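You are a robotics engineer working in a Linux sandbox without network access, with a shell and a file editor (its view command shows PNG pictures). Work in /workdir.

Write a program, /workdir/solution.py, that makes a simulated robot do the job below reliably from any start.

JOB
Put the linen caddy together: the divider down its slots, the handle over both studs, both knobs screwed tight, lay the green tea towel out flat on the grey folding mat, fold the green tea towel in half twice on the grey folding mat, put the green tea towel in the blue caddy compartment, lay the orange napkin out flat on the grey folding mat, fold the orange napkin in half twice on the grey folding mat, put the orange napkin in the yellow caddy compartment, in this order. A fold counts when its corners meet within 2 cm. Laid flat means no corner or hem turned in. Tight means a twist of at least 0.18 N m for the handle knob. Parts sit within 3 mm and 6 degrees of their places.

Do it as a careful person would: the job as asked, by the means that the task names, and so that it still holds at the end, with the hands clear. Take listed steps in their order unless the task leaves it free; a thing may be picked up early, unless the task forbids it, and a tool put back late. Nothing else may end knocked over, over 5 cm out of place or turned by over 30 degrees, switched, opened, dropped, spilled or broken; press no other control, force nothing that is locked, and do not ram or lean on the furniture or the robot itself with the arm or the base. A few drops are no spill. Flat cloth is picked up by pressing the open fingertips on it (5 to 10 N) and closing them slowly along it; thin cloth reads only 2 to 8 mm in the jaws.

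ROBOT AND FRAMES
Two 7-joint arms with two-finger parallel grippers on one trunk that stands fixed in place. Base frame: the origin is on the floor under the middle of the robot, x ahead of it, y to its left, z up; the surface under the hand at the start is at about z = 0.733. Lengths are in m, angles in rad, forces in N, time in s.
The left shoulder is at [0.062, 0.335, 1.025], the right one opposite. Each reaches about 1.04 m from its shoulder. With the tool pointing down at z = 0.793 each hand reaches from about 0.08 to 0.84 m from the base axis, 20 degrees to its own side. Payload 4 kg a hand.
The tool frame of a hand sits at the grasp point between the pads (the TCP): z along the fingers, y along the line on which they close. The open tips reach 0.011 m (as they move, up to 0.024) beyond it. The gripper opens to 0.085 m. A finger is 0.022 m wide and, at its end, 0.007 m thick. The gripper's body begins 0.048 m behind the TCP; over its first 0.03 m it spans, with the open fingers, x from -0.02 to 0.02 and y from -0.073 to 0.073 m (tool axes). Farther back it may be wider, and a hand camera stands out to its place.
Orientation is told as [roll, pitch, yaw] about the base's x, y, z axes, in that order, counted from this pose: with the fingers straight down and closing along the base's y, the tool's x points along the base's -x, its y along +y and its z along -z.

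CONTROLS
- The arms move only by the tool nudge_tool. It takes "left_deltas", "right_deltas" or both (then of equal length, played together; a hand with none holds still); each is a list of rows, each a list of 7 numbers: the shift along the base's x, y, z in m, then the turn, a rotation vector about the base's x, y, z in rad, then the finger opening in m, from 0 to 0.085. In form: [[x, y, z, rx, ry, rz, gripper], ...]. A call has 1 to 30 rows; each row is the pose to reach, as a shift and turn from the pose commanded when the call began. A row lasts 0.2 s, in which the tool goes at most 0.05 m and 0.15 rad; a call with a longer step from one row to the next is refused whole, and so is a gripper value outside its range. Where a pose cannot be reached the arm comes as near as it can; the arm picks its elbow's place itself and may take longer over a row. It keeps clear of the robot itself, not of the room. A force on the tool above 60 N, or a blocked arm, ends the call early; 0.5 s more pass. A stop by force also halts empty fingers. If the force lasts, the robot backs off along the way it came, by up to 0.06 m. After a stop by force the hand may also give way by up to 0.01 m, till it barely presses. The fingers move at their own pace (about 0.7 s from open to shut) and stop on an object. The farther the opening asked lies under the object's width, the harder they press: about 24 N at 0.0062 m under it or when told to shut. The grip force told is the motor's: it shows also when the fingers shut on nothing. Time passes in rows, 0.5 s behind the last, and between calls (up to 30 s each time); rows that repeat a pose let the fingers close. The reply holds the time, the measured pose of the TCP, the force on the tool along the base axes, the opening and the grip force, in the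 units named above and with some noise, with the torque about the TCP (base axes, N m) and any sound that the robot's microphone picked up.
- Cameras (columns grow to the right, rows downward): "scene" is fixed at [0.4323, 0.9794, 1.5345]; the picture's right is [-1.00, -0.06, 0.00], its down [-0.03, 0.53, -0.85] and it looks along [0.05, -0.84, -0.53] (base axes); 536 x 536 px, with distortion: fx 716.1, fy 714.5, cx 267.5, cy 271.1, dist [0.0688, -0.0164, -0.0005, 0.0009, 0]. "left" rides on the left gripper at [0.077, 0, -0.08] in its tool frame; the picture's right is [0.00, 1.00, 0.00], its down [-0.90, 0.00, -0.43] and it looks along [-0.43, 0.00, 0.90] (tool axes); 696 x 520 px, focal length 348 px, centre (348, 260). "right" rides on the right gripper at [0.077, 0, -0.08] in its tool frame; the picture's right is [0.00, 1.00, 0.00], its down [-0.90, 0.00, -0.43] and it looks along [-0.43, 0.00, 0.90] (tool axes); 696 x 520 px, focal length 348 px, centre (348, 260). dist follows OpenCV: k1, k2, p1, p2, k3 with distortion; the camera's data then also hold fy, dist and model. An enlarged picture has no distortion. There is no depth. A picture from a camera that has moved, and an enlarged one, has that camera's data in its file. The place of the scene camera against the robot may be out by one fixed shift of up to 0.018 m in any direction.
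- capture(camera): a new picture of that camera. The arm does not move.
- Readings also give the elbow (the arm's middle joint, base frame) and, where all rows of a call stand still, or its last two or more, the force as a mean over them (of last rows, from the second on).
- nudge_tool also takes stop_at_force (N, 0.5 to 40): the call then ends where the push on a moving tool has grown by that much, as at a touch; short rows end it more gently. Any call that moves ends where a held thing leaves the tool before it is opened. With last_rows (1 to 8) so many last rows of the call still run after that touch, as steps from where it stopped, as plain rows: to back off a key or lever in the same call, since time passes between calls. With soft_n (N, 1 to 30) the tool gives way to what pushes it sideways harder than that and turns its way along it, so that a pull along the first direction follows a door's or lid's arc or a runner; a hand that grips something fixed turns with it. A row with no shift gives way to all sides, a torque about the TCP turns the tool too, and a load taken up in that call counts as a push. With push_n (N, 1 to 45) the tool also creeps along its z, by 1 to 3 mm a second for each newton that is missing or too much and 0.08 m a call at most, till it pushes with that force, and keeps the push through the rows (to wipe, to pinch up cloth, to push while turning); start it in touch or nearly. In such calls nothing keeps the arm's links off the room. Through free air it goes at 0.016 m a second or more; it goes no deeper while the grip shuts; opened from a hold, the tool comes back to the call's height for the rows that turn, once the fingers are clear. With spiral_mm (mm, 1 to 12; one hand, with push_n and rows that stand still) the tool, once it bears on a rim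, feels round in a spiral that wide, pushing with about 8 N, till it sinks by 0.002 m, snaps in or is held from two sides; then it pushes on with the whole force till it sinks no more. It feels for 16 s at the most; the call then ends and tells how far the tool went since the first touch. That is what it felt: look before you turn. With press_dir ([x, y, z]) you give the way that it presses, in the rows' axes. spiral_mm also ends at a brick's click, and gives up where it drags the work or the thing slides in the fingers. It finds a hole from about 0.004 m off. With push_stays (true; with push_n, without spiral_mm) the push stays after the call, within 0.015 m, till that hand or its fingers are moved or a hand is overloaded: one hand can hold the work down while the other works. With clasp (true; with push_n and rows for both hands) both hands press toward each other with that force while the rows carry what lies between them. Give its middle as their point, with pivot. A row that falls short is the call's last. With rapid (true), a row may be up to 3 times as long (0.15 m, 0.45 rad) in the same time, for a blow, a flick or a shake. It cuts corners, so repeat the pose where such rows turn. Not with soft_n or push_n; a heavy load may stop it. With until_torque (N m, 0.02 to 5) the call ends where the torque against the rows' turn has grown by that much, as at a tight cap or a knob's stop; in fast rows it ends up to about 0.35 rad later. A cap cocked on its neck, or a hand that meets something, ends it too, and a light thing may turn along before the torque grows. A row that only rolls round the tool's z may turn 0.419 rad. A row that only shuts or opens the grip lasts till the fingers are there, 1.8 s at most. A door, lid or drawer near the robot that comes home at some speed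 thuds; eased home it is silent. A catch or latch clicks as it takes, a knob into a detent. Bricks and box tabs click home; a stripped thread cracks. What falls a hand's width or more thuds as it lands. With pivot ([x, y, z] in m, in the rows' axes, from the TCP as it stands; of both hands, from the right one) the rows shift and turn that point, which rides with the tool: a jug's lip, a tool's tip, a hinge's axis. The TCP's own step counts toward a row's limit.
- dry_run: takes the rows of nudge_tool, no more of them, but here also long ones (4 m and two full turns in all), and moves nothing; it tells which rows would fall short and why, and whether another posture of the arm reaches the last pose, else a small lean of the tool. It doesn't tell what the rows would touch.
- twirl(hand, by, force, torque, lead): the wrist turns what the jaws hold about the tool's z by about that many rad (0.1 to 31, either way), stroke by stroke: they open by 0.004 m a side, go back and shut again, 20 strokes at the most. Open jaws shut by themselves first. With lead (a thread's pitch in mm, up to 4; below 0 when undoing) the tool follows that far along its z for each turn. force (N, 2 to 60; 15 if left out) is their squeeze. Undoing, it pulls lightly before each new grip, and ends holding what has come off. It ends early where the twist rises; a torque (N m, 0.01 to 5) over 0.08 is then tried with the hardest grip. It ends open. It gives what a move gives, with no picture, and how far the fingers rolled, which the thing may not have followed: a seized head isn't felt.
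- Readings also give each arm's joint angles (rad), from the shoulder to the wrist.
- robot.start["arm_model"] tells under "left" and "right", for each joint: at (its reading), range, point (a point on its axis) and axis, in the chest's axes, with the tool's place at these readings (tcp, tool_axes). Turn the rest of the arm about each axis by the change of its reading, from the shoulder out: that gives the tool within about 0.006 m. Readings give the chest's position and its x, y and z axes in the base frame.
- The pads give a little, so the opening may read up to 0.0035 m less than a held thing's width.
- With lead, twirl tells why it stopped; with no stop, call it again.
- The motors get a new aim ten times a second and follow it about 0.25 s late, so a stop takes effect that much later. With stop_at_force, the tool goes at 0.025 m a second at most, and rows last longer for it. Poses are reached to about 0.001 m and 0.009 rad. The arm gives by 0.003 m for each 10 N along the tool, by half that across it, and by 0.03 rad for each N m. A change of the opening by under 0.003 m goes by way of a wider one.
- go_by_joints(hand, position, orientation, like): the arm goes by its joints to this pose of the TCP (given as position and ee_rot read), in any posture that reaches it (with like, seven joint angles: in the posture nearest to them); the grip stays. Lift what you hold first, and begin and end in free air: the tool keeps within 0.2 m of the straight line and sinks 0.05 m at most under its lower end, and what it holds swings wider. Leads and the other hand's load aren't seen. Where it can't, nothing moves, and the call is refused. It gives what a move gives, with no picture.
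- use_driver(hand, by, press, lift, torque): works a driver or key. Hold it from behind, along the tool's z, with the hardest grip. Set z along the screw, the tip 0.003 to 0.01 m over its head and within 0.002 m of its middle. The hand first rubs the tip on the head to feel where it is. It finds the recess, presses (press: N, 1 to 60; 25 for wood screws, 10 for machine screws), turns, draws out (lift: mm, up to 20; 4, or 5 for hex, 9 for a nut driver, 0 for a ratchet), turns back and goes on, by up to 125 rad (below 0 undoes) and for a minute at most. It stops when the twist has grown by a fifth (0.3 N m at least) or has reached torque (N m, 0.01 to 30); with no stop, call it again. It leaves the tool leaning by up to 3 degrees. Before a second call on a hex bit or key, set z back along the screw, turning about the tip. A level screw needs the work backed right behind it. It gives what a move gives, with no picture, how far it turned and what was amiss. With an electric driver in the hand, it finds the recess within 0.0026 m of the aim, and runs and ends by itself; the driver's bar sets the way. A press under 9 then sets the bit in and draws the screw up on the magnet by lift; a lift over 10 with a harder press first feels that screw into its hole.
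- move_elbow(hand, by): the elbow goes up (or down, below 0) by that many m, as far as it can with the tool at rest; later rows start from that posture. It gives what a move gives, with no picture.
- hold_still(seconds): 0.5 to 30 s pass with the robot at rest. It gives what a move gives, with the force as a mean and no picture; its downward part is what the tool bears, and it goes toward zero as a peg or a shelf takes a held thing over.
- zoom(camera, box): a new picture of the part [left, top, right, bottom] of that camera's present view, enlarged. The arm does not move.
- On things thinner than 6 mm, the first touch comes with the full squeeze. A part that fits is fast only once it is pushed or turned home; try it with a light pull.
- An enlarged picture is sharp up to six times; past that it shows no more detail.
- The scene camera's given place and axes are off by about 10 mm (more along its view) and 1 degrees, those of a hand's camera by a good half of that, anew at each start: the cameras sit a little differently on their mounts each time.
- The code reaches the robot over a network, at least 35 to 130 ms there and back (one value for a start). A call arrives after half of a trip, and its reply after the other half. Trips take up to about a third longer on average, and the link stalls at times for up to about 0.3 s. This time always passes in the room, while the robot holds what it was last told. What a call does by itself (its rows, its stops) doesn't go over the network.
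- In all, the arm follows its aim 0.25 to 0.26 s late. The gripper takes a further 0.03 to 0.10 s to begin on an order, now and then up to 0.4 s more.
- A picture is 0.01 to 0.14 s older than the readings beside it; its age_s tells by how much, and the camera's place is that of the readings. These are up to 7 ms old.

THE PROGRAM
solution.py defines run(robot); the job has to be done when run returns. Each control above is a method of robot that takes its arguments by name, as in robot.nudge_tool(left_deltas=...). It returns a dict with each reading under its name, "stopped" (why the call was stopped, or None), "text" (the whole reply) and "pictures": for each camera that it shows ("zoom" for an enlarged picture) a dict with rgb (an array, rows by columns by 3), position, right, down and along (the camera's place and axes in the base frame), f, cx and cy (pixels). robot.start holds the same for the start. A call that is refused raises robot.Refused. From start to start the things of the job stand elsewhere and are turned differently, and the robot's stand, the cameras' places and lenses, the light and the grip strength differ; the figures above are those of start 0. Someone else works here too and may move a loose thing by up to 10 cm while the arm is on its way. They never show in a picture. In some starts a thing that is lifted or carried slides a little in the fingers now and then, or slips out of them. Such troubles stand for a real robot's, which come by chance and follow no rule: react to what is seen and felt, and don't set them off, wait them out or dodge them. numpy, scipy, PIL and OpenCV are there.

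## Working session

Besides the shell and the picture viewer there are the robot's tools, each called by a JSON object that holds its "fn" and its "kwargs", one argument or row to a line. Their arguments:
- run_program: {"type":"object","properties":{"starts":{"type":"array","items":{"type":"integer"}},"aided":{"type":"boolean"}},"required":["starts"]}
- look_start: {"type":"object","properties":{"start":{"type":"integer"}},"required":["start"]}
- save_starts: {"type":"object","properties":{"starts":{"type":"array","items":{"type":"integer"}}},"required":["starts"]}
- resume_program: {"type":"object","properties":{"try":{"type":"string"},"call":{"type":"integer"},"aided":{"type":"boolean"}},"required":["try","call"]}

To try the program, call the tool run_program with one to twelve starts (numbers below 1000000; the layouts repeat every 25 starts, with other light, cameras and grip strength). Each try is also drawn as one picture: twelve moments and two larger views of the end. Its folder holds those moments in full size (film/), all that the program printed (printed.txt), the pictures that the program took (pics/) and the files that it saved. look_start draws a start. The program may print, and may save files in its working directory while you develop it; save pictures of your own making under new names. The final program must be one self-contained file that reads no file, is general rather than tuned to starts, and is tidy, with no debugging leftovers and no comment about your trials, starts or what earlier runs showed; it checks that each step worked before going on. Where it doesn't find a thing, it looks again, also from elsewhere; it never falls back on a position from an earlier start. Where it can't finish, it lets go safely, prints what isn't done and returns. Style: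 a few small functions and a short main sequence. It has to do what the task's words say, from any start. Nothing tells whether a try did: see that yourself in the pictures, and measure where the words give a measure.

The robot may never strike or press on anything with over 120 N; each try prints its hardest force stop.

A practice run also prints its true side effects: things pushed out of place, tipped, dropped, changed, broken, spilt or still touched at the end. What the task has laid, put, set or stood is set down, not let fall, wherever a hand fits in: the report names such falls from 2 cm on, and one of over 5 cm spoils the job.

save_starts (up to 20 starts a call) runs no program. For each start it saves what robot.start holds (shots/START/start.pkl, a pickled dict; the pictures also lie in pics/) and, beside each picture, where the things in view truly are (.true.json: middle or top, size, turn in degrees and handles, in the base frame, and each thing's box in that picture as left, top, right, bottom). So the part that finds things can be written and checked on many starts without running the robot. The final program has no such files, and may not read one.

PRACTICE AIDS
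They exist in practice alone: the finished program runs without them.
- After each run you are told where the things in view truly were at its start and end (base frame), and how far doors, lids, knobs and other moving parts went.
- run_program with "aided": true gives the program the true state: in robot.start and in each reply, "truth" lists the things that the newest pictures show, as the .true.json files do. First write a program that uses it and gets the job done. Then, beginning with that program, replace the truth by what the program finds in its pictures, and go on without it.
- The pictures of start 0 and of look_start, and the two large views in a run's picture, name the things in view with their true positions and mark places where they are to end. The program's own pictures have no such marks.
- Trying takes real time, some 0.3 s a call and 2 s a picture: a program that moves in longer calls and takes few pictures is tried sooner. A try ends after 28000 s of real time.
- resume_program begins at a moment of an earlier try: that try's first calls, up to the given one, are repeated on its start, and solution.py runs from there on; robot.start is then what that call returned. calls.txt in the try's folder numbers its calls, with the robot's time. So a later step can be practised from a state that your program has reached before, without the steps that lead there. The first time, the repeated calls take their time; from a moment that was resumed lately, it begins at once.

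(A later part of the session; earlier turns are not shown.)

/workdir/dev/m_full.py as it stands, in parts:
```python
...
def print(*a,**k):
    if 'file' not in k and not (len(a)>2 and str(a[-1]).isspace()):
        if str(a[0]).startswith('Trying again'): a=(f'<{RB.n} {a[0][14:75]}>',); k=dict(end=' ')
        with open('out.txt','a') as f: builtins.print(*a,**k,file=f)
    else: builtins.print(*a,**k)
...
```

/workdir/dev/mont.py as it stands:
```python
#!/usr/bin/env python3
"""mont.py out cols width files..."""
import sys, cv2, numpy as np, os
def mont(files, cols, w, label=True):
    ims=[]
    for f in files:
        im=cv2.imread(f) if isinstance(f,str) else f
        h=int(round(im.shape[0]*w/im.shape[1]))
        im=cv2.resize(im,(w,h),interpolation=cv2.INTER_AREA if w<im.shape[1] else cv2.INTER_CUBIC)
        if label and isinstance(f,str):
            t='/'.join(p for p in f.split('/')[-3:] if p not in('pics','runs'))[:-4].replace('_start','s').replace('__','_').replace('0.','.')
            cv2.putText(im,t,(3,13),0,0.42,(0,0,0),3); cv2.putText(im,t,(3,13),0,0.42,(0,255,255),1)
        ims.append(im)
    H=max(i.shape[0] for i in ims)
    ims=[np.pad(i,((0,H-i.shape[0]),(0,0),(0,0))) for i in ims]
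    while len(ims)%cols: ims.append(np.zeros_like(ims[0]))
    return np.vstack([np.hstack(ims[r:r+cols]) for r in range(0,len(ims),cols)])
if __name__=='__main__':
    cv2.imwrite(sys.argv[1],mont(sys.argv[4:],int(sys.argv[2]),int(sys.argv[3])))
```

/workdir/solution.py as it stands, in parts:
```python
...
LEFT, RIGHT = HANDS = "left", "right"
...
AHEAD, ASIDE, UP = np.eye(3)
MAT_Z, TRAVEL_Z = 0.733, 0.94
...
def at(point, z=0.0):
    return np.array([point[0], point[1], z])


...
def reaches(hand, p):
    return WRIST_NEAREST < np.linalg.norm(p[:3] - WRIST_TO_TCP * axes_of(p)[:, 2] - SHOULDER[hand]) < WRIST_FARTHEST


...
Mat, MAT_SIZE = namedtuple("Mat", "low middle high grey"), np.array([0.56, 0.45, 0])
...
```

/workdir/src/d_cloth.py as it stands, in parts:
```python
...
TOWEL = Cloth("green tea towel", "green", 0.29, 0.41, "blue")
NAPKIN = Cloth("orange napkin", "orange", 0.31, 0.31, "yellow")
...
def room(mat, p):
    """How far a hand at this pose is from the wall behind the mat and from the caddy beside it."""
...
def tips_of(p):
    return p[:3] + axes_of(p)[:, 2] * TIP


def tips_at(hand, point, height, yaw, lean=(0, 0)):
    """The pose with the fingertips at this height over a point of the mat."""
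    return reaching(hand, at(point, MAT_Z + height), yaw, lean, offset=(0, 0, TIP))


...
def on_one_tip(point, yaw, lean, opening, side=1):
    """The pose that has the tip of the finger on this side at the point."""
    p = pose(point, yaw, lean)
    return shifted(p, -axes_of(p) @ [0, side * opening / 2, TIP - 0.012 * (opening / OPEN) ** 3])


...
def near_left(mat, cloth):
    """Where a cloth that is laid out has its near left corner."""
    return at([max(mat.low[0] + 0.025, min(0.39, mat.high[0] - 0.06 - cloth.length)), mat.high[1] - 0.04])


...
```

```bash
cd /workdir; cat src/c_caddy.py; cat dev/hooks.py; cat dev/m_h.py; cat dev/ed.py dev/build.sh
```

```text
# ---------------------------------------------------------------- finding the things on the table

Mat, MAT_SIZE = namedtuple("Mat", "low middle high grey"), np.array([0.56, 0.45, 0])
FLOOR_Z, STUD_Z, STUD_SPAN, SLOT_FROM_END = 0.736, 0.868, 0.234, 0.254
LEAST_TURN = 25  # rad that a knob must have run down its stud before a stiff twist means that it is tight
# Colour, length, width, top when lying on the mat, and the TCP's height to take it, once it has entered and when seated.
Part = namedtuple("Part", "name colour length width top take_z enter_z seat_z")
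DIVIDER = Part("divider", "red", 0.212, 0.015, 0.789, 0.782, 0.893, 0.785)
HANDLE = Part("handle", "mint", 0.264, 0.026, 0.749, 0.758, 0.9, 0.875)
KNOB = Part("knob", None, 0.03, 0.03, 0.748, 0.760, 0.903, 0.8985)
PROBES = sorted(((along, across) for along in range(-3, 4) for across in (-1, 0, 1)), key=lambda p: np.hypot(*p))
OVERVIEWS = (([0.56, -0.3, MAT_Z], 0.45), ([0.52, -0.28, MAT_Z], np.pi), ([0.55, -0.25, MAT_Z], 1.5 * np.pi),
             ([0.55, -0.5, MAT_Z], 0.5 * np.pi))


def search(rig, name, find):
    """What find makes of the first overview in which it finds anything."""
    for point, yaw in OVERVIEWS:
        found = find(rig.look(RIGHT, np.array(point), 0.55, yaw))
        if found is not None:
            return found
    raise Failed(f"the {name} is nowhere to be seen")


def table_plan(view, z):
    return Plan(view, np.array([0.55, -0.3, z]), 0.55, 0.002)


def mat_in(view):
    """The mat: the largest even grey patch. Its colour comes with it."""
    plan = table_plan(view, MAT_Z)
    shade = np.log(plan.rgb + 1)
    dull = plan.seen & (np.ptp(shade, axis=2) < 0.2)
    dull[:, :200] = dull[:, 400:] = dull[:200] = dull[350:] = False
    grey = np.median(plan.rgb[dull], axis=0)
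    shade = cv2.blur(shade - np.log(grey + 1), (3, 3))
    for outline in plan.outlines(opened((np.ptp(shade, axis=2) < 0.07) & (np.abs(shade[..., 1] + 0.1) < 0.35), 6))[:1]:
        low, high = np.percentile(outline, [3, 97], axis=0)
        middle = at([low[0] + MAT_SIZE[0] / 2, (low[1] + high[1]) / 2], MAT_Z)  # the far edge may lie in shadow
        if between(high - low - MAT_SIZE, [-0.11, -0.02, 0], [0.03, 0.02, 0]) and plan.seen[plan.cells(middle - 0.3 * AHEAD)]:
            return Mat(middle - MAT_SIZE / 2, middle, middle + MAT_SIZE / 2, grey)
    return None


def floor_in(view, colour):
    plan = table_plan(view, FLOOR_Z)
    boxes = [Box(o) for o in plan.outlines(opened(coloured(plan.rgb, colour), 2))[:1]]
    return boxes[0] if boxes and boxes[0].width > 0.1 else None


def slot_in(view):
    """The middle of the strip between the caddy's two floors and the way along it."""
    blue, yellow = floor_in(view, "blue"), floor_in(view, "yellow")
    if blue is None or yellow is None:
        return None
    ways = [toward(heading(blue.along) + quarter * np.pi / 2) for quarter in range(4)]
    quarter = np.argmax(np.dot(ways, yellow.middle - blue.middle))
    end = blue.middle - ways[quarter] * (blue.width if quarter % 2 else blue.length) / 2
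    return end + ways[quarter] * SLOT_FROM_END, np.cross(UP, ways[quarter])


def find_stud(rig, near):
    near = at(near, STUD_Z)
    for height in (0.16, 0.15, 0.19):
        found = spot(rig.look(RIGHT, near, height, 0.5 * np.pi, 0), near, 0.0032, 0.02, by_colour=True)
        if found is not None and apart(found, near) < 0.005:
            return found
        near = near if found is None else found
    raise Failed("a stud is not to be seen")


def stud_places(rig):
    middle = search(rig, "caddy", slot_in)[0]
    slot = slot_in(rig.look(RIGHT, middle, 0.38, 0.5 * np.pi, 0.17))
    if slot is None:
        raise Failed("the caddy is not where it was seen")
    return [slot[0] + slot[1] * STUD_SPAN * end for end in (-0.5, 0.5)]


def part_in(plan, part, mat, near):
    """The box of the loose part nearest to a point, or None."""
    if part.colour:
        mask = closed(coloured(plan.rgb, part.colour), 2)
    else:
        value = plan.rgb.max(axis=2)
        mask = plan.seen & (value < 0.55 * cv2.medianBlur(np.uint8(value.clip(0, 255)), int(0.04 / plan.step) * 2 + 1))
        mask = binary_fill_holes(closed(mask, round(0.004 / plan.step)))
    boxes = [Box(o) for o in plan.outlines(opened(mask, round(0.003 / plan.step)))]
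    boxes = [b for b in boxes if -0.008 < b.length - part.length < 0.012 + 0.15 * part.length
             and b.width > 0.8 * part.width and np.all(b.middle[:2] > mat.low[:2] - [0.01, 0.0])
             and np.all(b.middle[:2] < mat.high[:2] + [0.01, 0.1])]
    return min(boxes, key=lambda b: apart(b.middle, near), default=None)


def holes_in(view, box):
    return [spot(view, box.middle + box.along * STUD_SPAN * end, 0.0045, 0.015) for end in (-0.5, 0.5)]


def find_part(rig, mat, part):
    return search(rig, part.name, lambda view: part_in(table_plan(view, part.top), part, mat, mat.middle))


def calibrate(rig, mat, hand):
    """Finds how the hand's camera sits on its mount from the handle's holes, seen from all round."""
    box = find_part(rig, mat, HANDLE)
    marks = np.array([box.middle + box.along * STUD_SPAN * end for end in (-0.5, 0.5)])
    rig.park(OTHER[hand])
    aim = min(marks, key=lambda m: apart(m, SHOULDER[hand] + 0.3 * AHEAD)) * 0.4 + box.middle * 0.6
    views, sightings = [], []
    for turn, height in ((0.5, 0.38), (1.7, 0.27), (2.9, 0.4), (4.1, 0.27), (5.3, 0.35)):
        views.append(rig.look(hand, aim, height, heading(aim - SHOULDER[hand]) + turn))
        sightings += [(len(views) - 1, m, views[-1].pixels(p)) for m, p in enumerate(holes_in(views[-1], box))
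                      if p is not None]
    rig.park(LEFT)
    mount, miss = fit_mount(views, sightings, marks) if len(sightings) > 5 else (None, np.inf)
    if miss > 0.6:
        raise Failed("the handle's holes were not seen well from all round")
    plans = [Plan(view, mat.middle, 0.2, 0.005) for view in views]
    grey = np.median(np.vstack([plan.rgb[plan.seen] for plan in plans]), axis=0)
    rig.mount[hand], rig.gains[hand] = mount, rig.gains[hand] * 125 / grey


# ---------------------------------------------------------------- putting the caddy together

def knob_yaw(rig, box, post, plan):
    """The yaw that keeps the hand and its camera off the caddy's post and the fingers off dark things."""
    def room(yaw):
        x, y = -toward(yaw), toward(yaw + np.pi / 2)
        corners = box.middle + np.array([0.095 * x, -0.065 * x, 0.06 * y, -0.06 * y, 0.08 * x + 0.04 * y, 0.08 * x - 0.04 * y])
        under = plan.rgb[plan.cells(box.middle + np.outer([-0.035, 0.035], y))].min() / np.median(plan.rgb)
        return min(apart(corners, post).min(), 0.06) + 0.1 * min(under, 0.6) - 0.001 * abs(yaw - np.pi / 2)
    return max(heading(box.middle - SHOULDER[RIGHT]) + np.arange(0.4, 5.9, 0.1), key=room)


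def take_part(rig, mat, part, post):
    """Picks the part up after a last look from close by. Gives the pose of the grip."""
    box = find_part(rig, mat, part)
    for _ in range(4):
        yaw = 0.5 * np.pi if part is KNOB else wrist_yaw(RIGHT, box.middle, heading(box.along), 1.5 * np.pi)
        view = rig.look(RIGHT, box.middle, 0.27, yaw, 0 if part is KNOB else 0.38)
        plan = Plan(view, box.middle, 0.25)
        aim, box = box, part_in(plan, part, mat, box.middle) or find_part(rig, mat, part)
        if apart(aim.middle, box.middle) < 0.015 and apart(rig.pose(RIGHT), box.middle) < 0.15:
            break
    if part is KNOB:
        yaw = knob_yaw(rig, box, post, plan)
    else:
        holes = holes_in(view, box) if part is HANDLE else [None]
        if all(h is not None for h in holes):
            box.middle, box.along = np.mean(holes, axis=0), unit(holes[1] - holes[0])
        yaw = wrist_yaw(RIGHT, box.middle, heading(box.along), yaw)
    grip = reaching(RIGHT, at(box.middle, part.take_z), yaw)
    rig.travel({RIGHT: shifted(grip, 0.045 * UP)}, part.width + 0.024)
    rig.settle(RIGHT, shifted(grip, 0.045 * UP))
    if rig.lower(RIGHT, part.take_z, 8) > part.take_z + 0.004:
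        raise Failed(f"the fingers met something on the way to the {part.name}")
    rig.settle(RIGHT, grip)
    rig.fingers([RIGHT], 0)
    if abs(rig.width(RIGHT) - part.width + 0.001) > 0.003:
        rig.fingers([RIGHT], OPEN)
        raise Failed(f"the {part.name} is not in the fingers")
    return rig.pose(RIGHT)


def feel_down(rig, start, z, force):
    """Lowers the held part to a height, trying a little to each side where it catches. True if it gets there."""
    for probe in PROBES:
        above = shifted(level(start, rig.pose(RIGHT)[2]), axes_of(start) @ np.r_[probe, -3] * [0.0013, 0.001, 0.0013])
        if any(probe):
            rig.go({RIGHT: [level(rig.pose(RIGHT), above[2]), above]}, speed=0.02)
            rig.settle(RIGHT, above)
        if rig.lower(RIGHT, z - 0.003, force, 0.008) < z:
            return True
    return False


def spiral_down(rig, start, z, force):
    """As feel_down, for a part that is held firmly enough to be pressed on."""
    for width in (3, 4):
        if rig.lower(RIGHT, z - 0.003, 2 * force) > z:
            rig.call("nudge_tool", right_deltas=[[0.0] * 7] * 2, push_n=8, spiral_mm=width)
        if rig.pose(RIGHT)[2] < z:
            return True
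        rig.go({RIGHT: [level(rig.pose(RIGHT), start[2]), start]})
    return False


def seat_part(rig, part, grip, place, yaw):
    """Lowers the held part into its place, or else lays it back."""
    pitch = grip[4:] @ toward(grip[3])[:2]
    over = pose(at(place, 0.914), yaw, pitch * toward(yaw))
    rig.travel({RIGHT: shifted(over, 0.015 * UP)}, clear=0.96)
    rig.settle(RIGHT, over)
    seated = ((spiral_down if part is KNOB else feel_down)(rig, over, part.enter_z, 1.5)
              and feel_down(rig, rig.pose(RIGHT), part.seat_z + 0.0025, 4.5)
              and abs(rig.lower(RIGHT, part.seat_z - 0.008, 6, 0.008) - part.seat_z) < 0.003)
    if not seated:
        rig.travel({RIGHT: shifted(grip, 0.03 * UP)}, clear=0.96)
        rig.lower(RIGHT, grip[2] - 0.005, 4)
    rig.fingers([RIGHT], part.width + 0.02)
    if not seated:
        raise Failed(f"the {part.name} did not go into its place")


def fit_bar(rig, mat, part):
    far, near = (find_stud(rig, place) for place in stud_places(rig))
    grip = take_part(rig, mat, part, near)
    middle = (far + near) / 2
    seat_part(rig, part, grip, middle, wrist_yaw(RIGHT, middle, heading(near - far), grip[3]))


def fit_knob(rig, mat, end):
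    places = stud_places(rig)
    stud = find_stud(rig, places[end])
    seat_part(rig, KNOB, take_part(rig, mat, KNOB, places[1]), stud, 2.6)


def tighten(rig):
    """Screws the knob between the fingers down till it is tight. One that binds on the way is backed off."""
    turned = 0
    for _ in range(10):
        reply = rig.call("twirl", hand=RIGHT, by=31, lead=1.0, torque=0.25)
        turned += abs(reply["fingers rolled"])
        if reply["stopped"] and turned < LEAST_TURN:
            turned -= abs(rig.call("twirl", hand=RIGHT, by=-min(turned + 0.1, 6), lead=-1.0)["fingers rolled"])
        elif "torque asked" in (reply["stopped"] or ""):
            return
    raise Failed("a knob does not get tight")


def assemble(rig, mat):
    for part in (DIVIDER, HANDLE):
        retry(5, fit_bar, rig, mat, part)
    for end in (0, 1):
        retry(5, fit_knob, rig, mat, end)
        tighten(rig)

import sys, time, traceback, functools; sys.path.insert(0,'/workdir/dev')
from util import Log
RB=None
def note(*a): RB.note(*a)
def start(robot):
    global RB
    RB=Log(robot); return Rig(RB)
def finish(): print(round(time.time()-RB.t0),'s',' '*3000)
K=[0]
def save(rgb,tag):
    cv2.imwrite(f'v{K[0]:02d}_{tag}.png',np.uint8(np.clip(rgb,0,255))[...,::-1]); K[0]+=1
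def TC(cloth): return np.array(RB.truth[cloth.name]['own_corners'])
import pickle
def draw(shape,cloth,tag,marks=()):
    pl=shape.plan; im=np.ascontiguousarray(np.uint8(pl.rgb.clip(0,255)))
    P=lambda p:tuple(int(c) for c in pl.cells(np.asarray(p))[::-1])
    for c in (shape.corners() if shape.stray()>0.025 else shape.quad()): cv2.line(im,P(c.tip-c.inward*0.005),P(c.tip-c.inward*0.025),(0,0,255),1)
    for c in marks: cv2.line(im,P(c.tip-c.inward*0.005),P(c.tip-c.inward*0.025),(255,255,0),3)
    if cloth.name in RB.truth:
        for c in TC(cloth): cv2.circle(im,P(c),4,(255,0,255),2)
        tag+=f"_o{RB.truth[cloth.name]['lies_open']:.2f}"
    tag+=f"_a{shape.area/cloth.width/cloth.length:.2f}"
    r,c=pl.cells(shape.middle); h=170; r=int(np.clip(r,h,len(im)-h)); c=int(np.clip(c,h,len(im)-h))
    pickle.dump(dict(outline=shape.outline,rgb=np.uint8(pl.rgb.clip(0,255)),corner=pl.corner,step=pl.step,truth=RB.truth.get(cloth.name),cloth=tuple(cloth)),open(f's{K[0]:02d}.pkl','wb'))
    save(im[r-h:r+h,c-h:c+h],tag)
_gather=gather
WID={}
def gather(rig,slides,*a,**k):
    try: return _gather(rig,slides,*a,**k)
    finally:
        for hand in slides: WID[hand]=round(float(rig.width(hand))*1000,1); print(f'{hand[0]}{rig.width(hand)*1000:.1f}',end=' ')
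_taut=pull_taut
def pull_taut(*a):
    r=_taut(*a); print(f't{r*100:.0f}',end=' '); return r
def quick(rig):
    mat=get_ready(rig); pickle.dump((rig.mount,rig.gains,rig.shut,mat._asdict()),open('state.pkl','wb'))
    return tidy(rig,mat)
def tidy(rig,mat,seat=True):
    del PROBES[9:]
    for part,n,dy in ((DIVIDER,'caddy divider',0),(HANDLE,'caddy handle',0),(KNOB,'handle knob0',-0.117),(KNOB,'handle knob1',0.117)):
        for k in range(4):
            if k or part is DIVIDER: rig.look(RIGHT,mat.middle-0.1*ASIDE,0.55,np.pi)
            if n not in RB.truth: break
            t=RB.truth[n]; p=np.array(t['centre']); yaw=4.71 if part is KNOB else wrist_yaw(RIGHT,p,np.radians(t['yaw']),4.71)
            if p[1]<mat.low[1] or p[2]<0.7: break
            try:
                g=reaching(RIGHT,at(p,part.take_z if p[2]>0.75 or not k else 0.758),yaw); rig.travel({RIGHT:shifted(g,0.04*UP)},OPEN if t['tilt'] else part.width+0.024)
                if apart(RB.truth[n]['centre'],p)>0.002: continue
                rig.go({RIGHT:g}); rig.settle(RIGHT,g); rig.fingers([RIGHT],0)
                if rig.width(RIGHT)<0.005: raise Failed('empty')
                c=RB.truth['linen caddy']; a=np.radians(c['yaw']+90); place=np.array(c['centre'])+toward(a)*0.02+toward(a+np.pi/2)*dy
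                if seat and k<2 and not t['tilt']: seat_part(rig,part,rig.pose(RIGHT),place,1.5*np.pi+a)
                else: rig.travel({RIGHT:reaching(RIGHT,np.array([mat.low[0]-0.07,-0.65,0.85]),4.71)}); rig.fingers([RIGHT],OPEN)
                break
            except Failed as e: print(n,str(e)[-40:])
    note('assembled')
    return mat
def load(rig,d):
    import pickle
    rig.mount,rig.gains,rig.shut,m=pickle.load(open(f'/workdir/runs/{d}/state.pkl','rb'))
    mid=at([m['low'][0]+0.28,(m['low'][1]+m['high'][1])/2],MAT_Z); mat=Mat(mid-MAT_SIZE/2,mid,mid+MAT_SIZE/2,m['grey'])
    for h in HANDS: rig.grip[h]=0.0 if rig.read(h,'opening')<0.01 else float(min(OPEN,rig.read(h,'opening')))
    return mat
def snap(rig,point,size=0.05,cam='scene',tag=''):
    p=RB._r.start['pictures'].get('scene') if cam=='scene' and 'scene' in RB._r.start.get('pictures',{}) else None
    if p is None:
        if cam!='scene' or not hasattr(snap,'p'): p=RB.capture(camera=cam)['pictures'][cam]
        if cam=='scene': p=snap.p=getattr(snap,'p',p)
    l=np.array([p[k] for k in('right','down','along')])@(np.array(point)-p['position']); u=np.array([p['cx'],p['cy']])+p['f']*l[:2]/l[2]; r=np.clip(p['f']*size/l[2],12,255)
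    H,W=p['rgb'].shape[:2]; u=np.clip(u,r,[W-r,H-r])
    save(RB.zoom(camera=cam,box=[int(u[0]-r),int(u[1]-r),int(u[0]+r),int(u[1]+r)])['pictures']['zoom']['rgb'],f'{RB.n}{tag}')
_find=find_cloth
def meet(cloth):
    T=TC(cloth); D=np.linalg.norm(T[:,None]-T,axis=2); o=RB.truth[cloth.name]['lies_open']
    if D.max()<0.1: return f'_m{D.max()*1000:.0f}'
    m=np.sort(D,axis=1)[:,1]
    return f'_m{m[T[:,1].argmax()]*1000:.0f},{m[T[:,1].argmin()]*1000:.0f}' if m.max()<0.06 else ''
def find_cloth(rig,mat,cloth,near):
    s=_find(rig,mat,cloth,near)
    if cloth.name in RB.truth:
        print(f"|{K[0]}@{RB.n} o{RB.truth[cloth.name]['lies_open']*100:.0f}{meet(cloth)}",end=' '); draw(s,cloth,meet(cloth))
    else: print(f"|{K[0]}@{RB.n}",end=' '); draw(s,cloth,'')
    return s
def auto(rig,run='042'):
    """loads the calibration of the try that this run resumes"""
    import glob,re
    p=list(RB.start['right_position']); t=RB.start['t']; best=None
    for f in glob.glob(f'/workdir/runs/{run}_start*/log.txt'):
        for l in open(f):
            m=re.match(r'\d+ t=([\d.]+).* R p(\[.*?\])',l)
            if m:
                e=abs(float(m.group(1))-t)*0.001+np.abs(np.array(eval(m.group(2)))-p).sum()
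                if best is None or e<best[0]: best=(e,f.split('/')[-2])
    print(best[1]); return load(rig,best[1])
def tipsnap(rig,hand,tag='',size=0.04):
    p=rig.pose(hand); snap(rig,p[:3]+axes_of(p)[:,2]*TIP,size,hand,hand[0]+tag)
def ordered(cloth):
    T=TC(cloth); return [int(np.argmax(T@v)) for v in ([-1,1,0],[-1,-1,0],[1,-1,0],[1,1,0])]
def mm(v): return np.rint(np.asarray(v)*1000).astype(int).tolist()
def held(rig,cloth,h):
    p=rig.pose(h); A=axes_of(p); tip=p[:3]+A[:,2]*TIP; T=TC(cloth); return mm((T[np.argmin(np.linalg.norm(T-tip,axis=1))]-tip)@A)
_call=Rig.call; CAD=[None]
def _c(self,name,**a):
    r=_call(self,name,**a)
    for k in r:
        if 'out of reach' in k: (lambda m: m and float(m[-1])>0.018 and print(f'[OOR {RB.n}{k[0]} {"arm" if "meet" in str(r[k]) else ""}{m[-1][3:]}]',end=' '))(__import__('re').findall(r'short by ([\d.]+) m',str(r[k])))
    c=RB.truth.get('linen caddy')
    if c:
        c=np.r_[c['centre'][:2],np.radians(c['yaw'])*0.2]
        if CAD[0] is not None and np.abs(c-CAD[0]).max()>0.006: print(f'[CADDY {RB.n} {mm(c-CAD[0])} {[f.name for f in traceback.extract_stack() if f.name not in ('go','move','lower','settle','_c','travel')][-1]}]',end=' '); CAD[0]=c
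        if CAD[0] is None: CAD[0]=c
    return r
Rig.call=_c
CUR=[TOWEL]
def corners_rel():
    T=TC(CUR[0]); return mm(T-T[0])[1:]
def peek_pics(rig,tag):
    h={'l':LEFT,'r':RIGHT}.get(tag[-1])
    if h: tipsnap(rig,h,tag,0.1)
    snap(rig,at(tips_of(rig.pose(h or RIGHT)),0.76)+0.05*ASIDE*(h is None),0.11 if h else 0.17,tag=tag)
    print(tag,round(rig.width(h or RIGHT)*1000,1),corners_rel())
def tips(shape,cloth):
    T=TC(cloth); return ' '.join(f"{'abcd'[j]}{(T[j]-c.point)@c.inward*1000:.0f}/{(T[j][2]-.734)*1000:.0f}/{c.short*1000:.0f}" for c in shape.quad() for j in [np.argmin(apart(T,c.point))])
_clamp=clamp
def clamp(rig,hand,*a):
    try: _clamp(rig,hand,*a)
    except Failed: pass
    print('c',round(rig.width(hand)*1000,2)); tipsnap(rig,hand,'c',0.08); print(mm(TC(CUR[0])[O]-tips_of(rig.pose(hand))))
_go=Rig.go
def go2(self,paths,*a,**k):
    P={h:np.vstack([self.pose(h),paths[h]]) if h in paths else None for h in HANDS}; n=max(len(p) for p in P.values() if p is not None)
    P={h:np.array([self.pose(h)]*n) if p is None else p for h,p in P.items()}; t=np.linspace(0,n-1,6*n)
    P={h:np.column_stack([np.interp(t,range(n),c) for c in p.T]) for h,p in P.items()}
    g=min(map(gap,P[LEFT],P[RIGHT])); r=min(room(MAT[0],p) for h in HANDS for p in P[h]); f=traceback.extract_stack()[-2]
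    if min(g,r)<0.015: print('gap',mm(g),'room',mm(r),f.name,RB.n+1)
    _go(self,paths,*a,**k)
    if f.name in('scoop','fold_over','turn_sideways','stow') and O: print(f.name[:6],RB.n,mm(TC(CUR[0])[O]-[0,0,.734]))
Rig.go=go2
O=[]; MAT=[0]
def run(robot):
    rig=start(robot); print(time.strftime('%X'))
    try:
        mat=MAT[0]=load(rig,BASE); rig.view(RIGHT)
        cloth=CUR[0]=CLOTH
        shape=_find(rig,mat,cloth,np.array(RB.truth[cloth.name]['centre'])); print(tips(shape,cloth)); O[:]=ordered(cloth)
        def close(c): save(Plan(rig.enlarge(RIGHT,rig.look(RIGHT,c.point+0.02*c.inward,0.3,np.pi,0),c.point+0.02*c.inward,0.06),c.point+0.02*c.inward,0.06,0.0003).rgb,'c')
        for c in shape.quad(): close(c)
        smooth(rig,mat,shape.quad()[2]); shape=_find(rig,mat,cloth,shape.middle); print(tips(shape,cloth)); close(shape.quad()[2])
        m=fold_hanging(rig,mat,cloth,shape); m=turn_sideways(rig,mat,cloth,m)
        v=rig.look(LEFT,m,0.42,np.pi); save(v.rgb,'L'); shape=cloth_in(cloth_plan(mat,v),cloth,mat); draw(shape,cloth,''); print(mm(shape.sides()),mm(shape.stray()),mm([c.point for c in shape.quad()]),mm(tips_of(rig.pose(RIGHT))))
        shape=find_cloth(rig,mat,cloth,fold_over(rig,mat,cloth,shape)); print(mm(shape.sides()),mm(shape.stray()))
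        c=shape.quad()[3]
        for sl in(0.3,0.6):
            rig.look(RIGHT,c.point,0.25,heading(c.inward),sl); snap(rig,c.point+0.03*c.inward,0.06,RIGHT)
    except Exception: print(traceback.format_exc(chain=False)[-500:])
    finish()
BASE,CLOTH='112_start109',TOWEL
import re
A,B,C,D,F,Z=[f'/workdir/src/{x}.py' for x in ('a_rig','b_see','c_caddy','d_cloth','e_fold','z_main')]
H='/workdir/dev/hooks.py'; M='/workdir/dev/m_full.py'
def sub(path, old, new, n=1):
    s=open(path).read(); assert s.count(old)>=1,(path,old); open(path,'w').write(s.replace(old,new) if n==0 else s.replace(old,new,n))
def redef(path,name,text):
    s=open(path).read(); m=re.search(rf'^def {name}\(.*?(?=^\S|\Z)'.replace('.*?','[^\n]*\n.*?'),s,re.S|re.M); assert m,name
    open(path,'w').write((s[:m.start()]+(text.strip('\n')+'\n\n\n' if text else '')+s[m.end():]).rstrip('\n')+'\n')
#!/bin/bash
# build.sh [devmain.py] : concatenates src into solution.py (with the dev main if given)
cd /workdir
cat src/[a-y]_*.py > solution.py
[ -f src/z_main.py ] && cat src/z_main.py >> solution.py
[ -n "$1" ] && cat dev/hooks.py $1 >> solution.py
python -m py_compile solution.py
```

```bash
cd /workdir; cat dev/m_a.py; ls runs | tail -8; cat runs/114*/printed.txt | cut -c1-300 | head -40; cat runs/115*/printed.txt | cut -c1-200 | head -12; cat dev/lg.sh
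```

```text
def run(robot):
    rig=start(robot); print(time.strftime('%X'))
    try:
        mat=load(rig,'112_start109'); rig.view(RIGHT)
        cloth=CUR[0]=TOWEL
        shape=_find(rig,mat,cloth,np.array(RB.truth[cloth.name]['centre'])); print(tips(shape,cloth))
        c=shape.quad()[2]; j=np.argmin(apart(TC(cloth),c.point)); inward=c.inward
        def st(tag): T=TC(cloth)[j]; print(tag,mm([(T-c.point)@inward,np.cross(T-c.point,inward)[2],T[2]-.734]),'tips',mm([(tips_of(rig.pose(RIGHT))-c.point)@inward,tips_of(rig.pose(RIGHT))[2]-MAT_Z]),rig.read(RIGHT,'contact_force')[2])
        stance=cheapest(stances(RIGHT,mat,c.point+0.008*inward,inward))
        rig.travel({RIGHT:shifted(stance,0.03*inward+0.03*UP)},0); st('a'); tipsnap(rig,RIGHT,'a',0.05)
        for force,wait in((3,0),(10,10),(25,25)):
            rig.go({RIGHT:[shifted(stance,0.03*inward+0.03*UP),shifted(stance,0.03*inward+0.007*UP),shifted(stance,0.007*UP)]},speed=0.04); st('stroke')
            rig.lower(RIGHT,MAT_Z,force); st('down')
            if wait: rig.call('hold_still',seconds=wait); st('held')
            rig.go({RIGHT:shifted(stance,0.03*UP)}); st(f'up {force} {wait}'); tipsnap(rig,RIGHT,'u',0.05)
        for sq in (0.004,0.007,0.010):
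            o=0.026; p=shifted(stance,(0.006+o/2-0.008)*inward)
            rig.go({RIGHT:[shifted(p,0.03*inward+0.03*UP),shifted(p,0.025*inward+0.006*UP),shifted(p,0.005*UP)]},o,speed=0.04)
            rig.lower(RIGHT,MAT_Z,3); st('down')
            rig.call('nudge_tool',push_n=4,right_deltas=[[0.]*6+[o]]*2+[[0.]*6+[o-sq]]*4); st('sq'); tipsnap(rig,RIGHT,'q',0.04)
            rig.go({RIGHT:shifted(p,0.03*UP)},o-sq); st(f'up sq {sq}'); tipsnap(rig,RIGHT,'u',0.05)
    except Exception: print(traceback.format_exc(chain=False)[-500:])
    finish()
112_start113
112_start115
112_start116
112_start118
112_start122
113_start109
114_start109
115_start109
00:43:54
d2/0/6 c-7/2/0 b8/15/7 a6/0/8
d2/0/8 c-7/2/-0 b9/15/8 a5/0/10
d3/0/9 c-7/2/-1 b9/15/9 a1/0/7
l2.3 r2.5 [OOR 44l arm22] [OOR 45l arm19] [OOR 46l arm37] ape); m=turn_sideways(rig,mat,cloth,m)
                                           ~~~~~~~~~~~~~^^^^^^^^^^^^^^^^^
  File "solution.py", line 1042, in turn_sideways
    touch_down(rig, LEFT, tips_at(LEFT, middle - 0.022 * AHEAD, -0.005, 1.5 * np.pi), 0.07)
    ~~~~~~~~~~^^^^^^^^^^^^^^^^^^^^^^^^^^^^^^^^^^^^^^^^^^^^^^^^^^^^^^^^^^^^^^^^^^^^^^^^^^^^^
  File "solution.py", line 777, in touch_down
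    raise Failed("the arm does not get to the cloth")
<run_path>.Failed: the arm does not get to the cloth

84 s                                                                                                                                                                                                                                                                                                        
00:46:22
d2/0/6 c-7/2/1 b8/15/7 a5/0/8
d0/0/5 c-8/2/-1 b10/14/8 a4/0/8
l2.3 r2.4 gap 72 room 1 turn_sideways 46
turn_s 46 [[656, -69, 5], [370, -87, 8], [372, -90, 0], [661, -69, 5]]
[200, 292, 204, 293] 9 [[370, -88, 736], [386, -287, 736], [677, -272, 736], [662, -69, 736]] [400, -266, 749]
scoop 50 [[656, -69, 5], [370, -86, 8], [372, -89, 0], [661, -69, 5]]
scoop 52 [[656, -69, 5], [370, -86, 8], [372, -89, 0], [661, -69, 5]]
scoop 53 [[656, -69, 5], [370, -86, 8], [372, -89, 0], [661, -69, 5]]
gap -3 room 135 scoop 54
scoop 54 [[656, -69, 5], [371, -86, 8], [373, -90, 0], [661, -70, 5]]
scoop 55 [[657, -69, 5], [371, -80, 6], [373, -84, 0], [662, -70, 5]]
#!/bin/bash
# lg.sh run from to
awk -v a=$2 -v b=$3 '$1>=a && $1<=b' /workdir/runs/$1/log.txt | sed -E "s/ M\[[^]]*\]//g; s/ q7=[-0-9.]*//g; s/nudge_tool //; s/_deltas//g; s/\([0-9.]*s\)//; s/\{'left_mean force[^}]*\}//; s/ t=[0-9.]*//; s/([0-9]\.[0-9]{3})[0-9]/\1/g; s/0\././g; s/'//g; s/  */ /g" | cut -c1-${W:-230}
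```

```bash
cd /workdir; sed -n 18,34p runs/115*/log.txt | cut -c1-330; cat dev/util.py
```

```text
18 t=386.7 (1.2s) nudge_tool {'right_deltas': 1,'stop_at_force': 3} | R p[0.7352,-0.3555,0.759] r[-0.005,-0.003,0.764] F[-0.5,0.2,0.6] M[-0.01,-0.01,0.01] o0.0073 g0.1 q7=-2.056 STOP:stopped in row 1 (right hand): the force on the tool changed by as much as was asked; the commanded pose now lies on the row's line,as far along as
19 t=390.6 (4.8s) nudge_tool {'push_n': 4,'right_deltas': 17} | R p[0.7448,-0.3647,0.7592] r[-0.117,0.0,0.763] F[-0.3,0.2,3.8] M[0.08,0.04,-0.02] o0.0425 g0.3 q7=-2.058
20 t=391.5 (0.9s) nudge_tool {'right_deltas': 1} | R p[0.7447,-0.3661,0.777] r[-0.121,0.002,0.763] F[0.1,0.3,0.4] M[0.01,0.01,-0.03] o0.0425 g0.0 q7=-2.063
21 t=393.6 (1.3s) nudge_tool {'right_deltas': 7} | R p[0.7414,-0.3632,0.7625] r[0.007,0.0,0.756] F[-0.1,0.2,-0.8] M[-0.03,0.02,0.03] o0.0305 g0.1 q7=-2.079
22 t=396.4 (3.1s) nudge_tool {'push_n': 4,'right_deltas': 9} | R p[0.7426,-0.3633,0.7587] r[0.0,-0.005,0.757] F[-0.1,-1.3,3.7] M[-0.01,-0.01,-0.03] o0.0169 g0.1 q7=-2.073 {'left_mean force': [-0.15,-0.12,-0.11],'right_mean force': [-0.03,-0.42,3.26]}
23 t=397.9 (1.0s) nudge_tool {'right_deltas': 2} | R p[0.7421,-0.3624,0.8072] r[0.003,-0.002,0.757] F[-0.1,0.1,0.6] M[-0.03,0.02,-0.03] o0.0176 g0.1 q7=-2.094
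24 t=402.7 (1.8s) nudge_tool {'right_deltas': 21} | R p[0.6253,-0.2371,1.1498] r[-0.009,0.042,3.141] F[0.4,-1.1,-1.0] M[0.04,0.02,0.01] o0.0852 g0.3 q7=-0.072
25 t=402.7 (0.7s) capture {'camera': 'right'}
26 t=404.6 (0.8s) nudge_tool {'right_deltas': 6} | R p[0.6783,-0.375,0.9539] r[-0.004,0.0,-3.136] F[-0.6,0.1,2.3] M[0.03,-0.02,-0.02] o0.0852 g0.1 q7=0.218
27 t=404.6 (0.5s) capture {'camera': 'right'}
28 t=404.6 (0.5s) zoom {'camera': 'right','box': [270,16,424,170]}
29 t=407.8 (1.1s) nudge_tool {'right_deltas': 8} | R p[0.4017,-0.5635,1.0498] r[0.005,-0.003,-3.136] F[0.0,-0.4,-0.5] M[-0.01,-0.01,0.05] o0.0852 g0.0 q7=0.719
30 t=412.4 (2.0s) nudge_tool {'left_deltas': 19} | L p[0.5725,-0.1126,0.8187] r[-0.004,-0.004,-1.606] F[-0.3,-1.1,1.8] M[0.02,-0.02,-0.02] o0.0438 g0.0 q7=-2.03
31 t=413.5 (0.6s) nudge_tool {'left_deltas': 3} | L p[0.573,-0.112,0.7712] r[0.0,0.005,-1.605] F[0.2,-0.9,0.1] M[0.03,-0.01,0.0] o0.0438 g0.0 q7=-2.023
32 t=415.0 (1.2s) nudge_tool {'left_deltas': 1,'stop_at_force': 3} | L p[0.574,-0.1101,0.7566] r[0.0,0.007,-1.606] F[0.4,-0.5,1.9] M[0.0,-0.02,0.01] o0.0438 g0.1 q7=-2.016 STOP:stopped in row 1 (left hand): the force on the tool changed by as much as was asked; the commanded pose now lies on the row's line,as far along as the to
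33 t=418.9 (4.2s) nudge_tool {'right_deltas': 13} | R p[0.5656,-0.3696,0.816] r[0.0,0.0,-1.605] F[0.4,0.5,0.1] M[0.01,-0.01,0.01] o0.0445 g0.0 q7=1.616
34 t=420.2 (1.3s) nudge_tool {'right_deltas': 3} | R p[0.5629,-0.3709,0.7735] r[0.0,0.0,-1.605] F[-0.2,0.4,0.0] M[0.02,0.03,-0.03] o0.0445 g0.0 q7=1.614
import time, numpy as np
np.set_printoptions(precision=4, suppress=True, linewidth=200)
class Log:
    """wraps robot; logs each call compactly"""
    def __init__(self, robot, level=1):
        self._r=robot; self.start=robot.start; self.Refused=robot.Refused; self.n=0; self.level=level
        self.truth={}; self._upd(robot.start); self.f=open('log.txt','w'); self.t0=time.time(); self.t=0
    def _upd(self,r):
        k=0
        for t in r.get('truth') or []:
            n=t['name']
            if n=='handle knob': n+=str(k); k+=1
            self.truth[n]=t
    def __getattr__(self,name):
        fn=getattr(self._r,name)
        def f(**a):
            t=time.time()
            try: r=fn(**a)
            except self.Refused as e:
                self.n+=1; print(self.n,name,'REFUSED',e,file=self.f,flush=True); raise
            self.n+=1; self._upd(r); self.t=r.get('t',self.t)
            hs=[h for h in('left','right') if h+'_deltas' in a or a.get('hand')==h]
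            o={k:(len(v) if 'deltas' in k else (np.round(v,3).tolist() if not isinstance(v,(str,bool)) else v)) for k,v in a.items()}
            s=f"{self.n} t={self.t} ({time.time()-t:.1f}s) {name} {o}"
            for h in hs:
                if h+'_position' in r: s+=f" | {h[0].upper()} p{r[h+'_position']} r{r[h+'_ee_rot']} F{r[h+'_contact_force']} M{r[h+'_moment']} o{r[h+'_opening']} g{r[h+'_grasp_force']} q7={r[h+'_joint angles'][6]}"
            std=('stopped','text','t','truth','pictures','taken','chest position','chest axes')
            ex={k:v for k,v in r.items() if k not in std and not any(k==h+'_'+w for h in('left','right') for w in('position','ee_rot','contact_force','moment','opening','grasp_force','joint angles','elbow')) and 'joints allow' not in k}
            if r['stopped']: s+=f" STOP:{r['stopped']}"
            if ex and name!='zoom': s+=f" {ex}"
            print(s.replace(', ',','),file=self.f,flush=True)
            return r
        return f
    def note(self,*a):
        print(f'[{self.n} t={self.t}]',*a); print('#',*a,file=self.f,flush=True)
```

```bash
cd /workdir; cut -c1-200 runs/113*/printed.txt; ls runs/113*/v*; python dev/mont.py view/a.png 5 300 runs/113*/v*.png
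```

```text
00:39:38
d2/0/6 c-7/2/0 b8/15/7 a5/0/8
a [8, 1, 15] tips [35, 35] 2.6
stroke [-5, 1, 1] tips [8, 3] -0.9
down [-4, 1, 0] tips [8, 3] 0.2
up 3 0 [3, 2, 15] tips [9, 30] 0.3
stroke [-2, 2, 9] tips [8, 8] 0.2
down [-5, 4, 2] tips [8, 3] 1.4
held [-6, 4, 2] tips [8, 3] 1.1
up 10 10 [3, 4, 15] tips [8, 29] -0.4
stroke [-2, 5, 10] tips [9, 7] -0.5
down [-6, 8, 5] tips [6, 2] 2.2
held [-6, 8, 5] tips [6, 2] 2.9
up 25 25 [1, 8, 15] tips [7, 30] 0.0
down [-8, 9, 2] tips [18, 3] 0.7
sq [-6, 9, 1] tips [19, 3] 4.2
up sq 0.004 [0, 8, 14] tips [21, 27] -0.5
down [-8, 10, 0] tips [15, 2] 0.7
sq [-3, 11, 0] tips [15, 3] 4.1
up sq 0.007 [-1, 9, 13] tips [20, 26] 0.0
down [-8, 10, 3] tips [18, 3] 0.5
sq [-3, 10, 3] tips [19, 3] 3.9
up sq 0.01 [-7, 9, 5] tips [20, 26] 0.0
90 s                                                                                                                                                                                                    
runs/113_start109/v00_6ra.png
runs/113_start109/v01_11ru.png
runs/113_start109/v02_17ru.png
runs/113_start109/v03_23ru.png
runs/113_start109/v04_28rq.png
runs/113_start109/v05_31ru.png
runs/113_start109/v06_36rq.png
runs/113_start109/v07_39ru.png
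runs/113_start109/v08_44rq.png
runs/113_start109/v09_47ru.png
```

View /workdir/view/a.png

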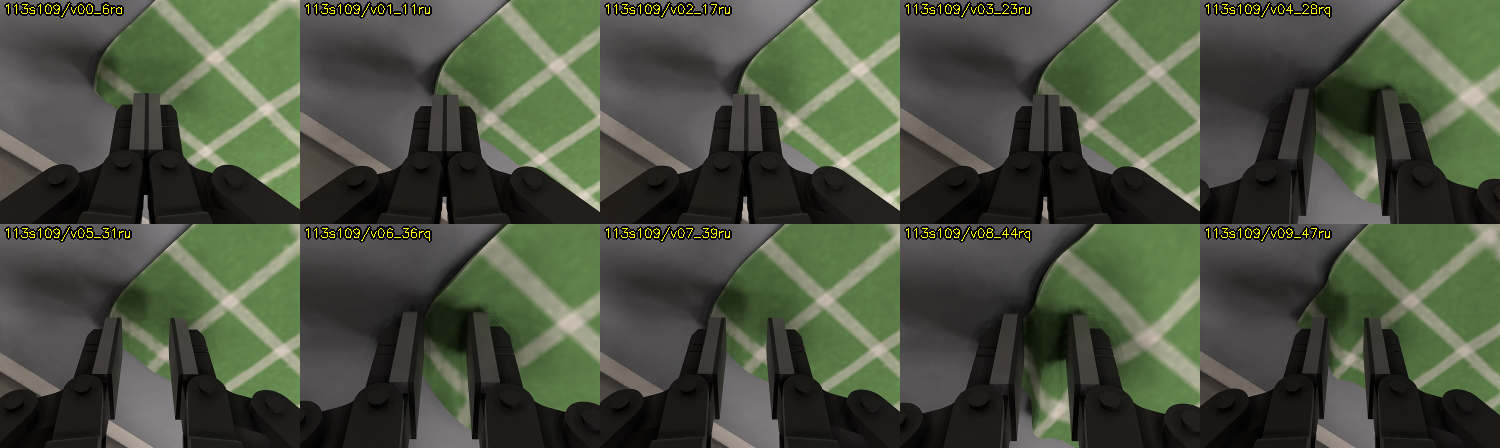

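```bash
cd /workdir; grep -n "def smooth" -A16 dev/src_112/d_cloth.py; dev/build.sh; cat > /tmp/t.py <<'E'
import sys; sys.path.insert(0,'/workdir')
from solution import *
for k in (0,0.5,0.9):
  for cloth in (TOWEL,NAPKIN):
    out=[]
    for cx,cy in ((.5,-.185),(.55,-.185),(.6,-.185),(.65,-.185),(.5,-.285),(.55,-.235)):
        m=np.array([cx,cy,MAT_Z]); mat=Mat(m-MAT_SIZE/2,m,m+MAT_SIZE/2,0)
        drop,edge=cloth.length/2,mat.low[0]-.02; line=near_left(mat,cloth)[1]-cloth.width/2
        p=tips_at(RIGHT,[edge+drop+.14,line-(cloth.width-.03)/2],.018,1.5*np.pi,[-.45,0])
        middle=at([edge+.16+drop/2,line]); goal=at([max(0.385, mat.low[0] + 0.055) + cloth.width / 2, -0.08 - cloth.length / 4])
        def turned(p, part, upright):
            turn = Rotation.from_rotvec(-part * np.pi / 2 * UP)
            point = middle + (goal - middle) * [part, part ** 2, 0] + turn.apply(tips_of(p) - middle) - 0.003 * upright * UP
            return on_one_tip(point, p[3] - part * np.pi / 2, turn.apply(at(p[4:])) * (1 - upright), 0)
        P=[turned(p,a,k*np.sin(np.pi*a)) for a in np.linspace(0,1,17)]
        out.append((round(min(room(mat,q) for q in P)*1000),all(reaches(RIGHT,q) for q in P)))
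    print(k,cloth.colour,out)
E
python /tmp/t.py
```

```text
219:def smooth(rig, mat, corner):
220-    """One finger pins the cloth while the other turns a folded tip outward; then both stroke and press it flat."""
221-    short, inward = corner.short, corner.inward
222-    pin = corner.point + inward * (2 * short + 0.028)
223-    hand, stance = cheapest((cost + 0.2 * (h == LEFT), (h, p)) for h in HANDS
224-                            for cost, p in stances(h, mat, corner.point + 0.008 * inward, inward))
225-    rig.park(OTHER[hand])
226-    side = np.sign(axes_of(stance)[:, 1] @ inward)
227-    touch_down(rig, hand, on_one_tip(at(pin, MAT_Z), stance[3], stance[4:], 0.008, side), 0.008)
228-    down, openings = rig.pose(hand), np.r_[0.008, np.linspace(0.008, min(2 * short + 0.028, OPEN), 16)]
229-    poses = [on_one_tip(pin, stance[3], stance[4:] - inward[:2] * np.clip(0.7 * (o - 0.026), 0.02 * o, 0.8 * short) / o, o, side)
230-             for o in openings]
231-    rig.call("nudge_tool", push_n=4, **{f"{hand}_deltas": [rig.row(poses[0], p, o) for p, o in zip(poses, openings)]})
232-    rig.go({hand: shifted(rig.pose(hand), 0.015 * UP)}, openings[-1])
233-    rig.go({hand: [shifted(down, 0.03 * UP), shifted(down, 0.005 * UP)]}, 0, speed=0.06)
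234-    rig.go({hand: level(stance, down[2] + 0.005)}, speed=0.04)
235-    rig.lower(hand, MAT_Z, 3)
0 green [(-17, True), (-13, True), (-5, True), (11, True), (2, True), (-6, True)]
0 orange [(-10, True), (-7, True), (-4, True), (1, True), (-1, True), (-3, True)]
0.5 green [(6, True), (7, True), (12, True), (19, True), (17, True), (12, True)]
0.5 orange [(5, True), (6, True), (7, True), (10, True), (10, True), (8, True)]
0.9 green [(19, True), (19, True), (21, True), (26, True), (26, True), (22, True)]
0.9 orange [(12, True), (13, True), (14, True), (15, True), (15, True), (15, True)]
```

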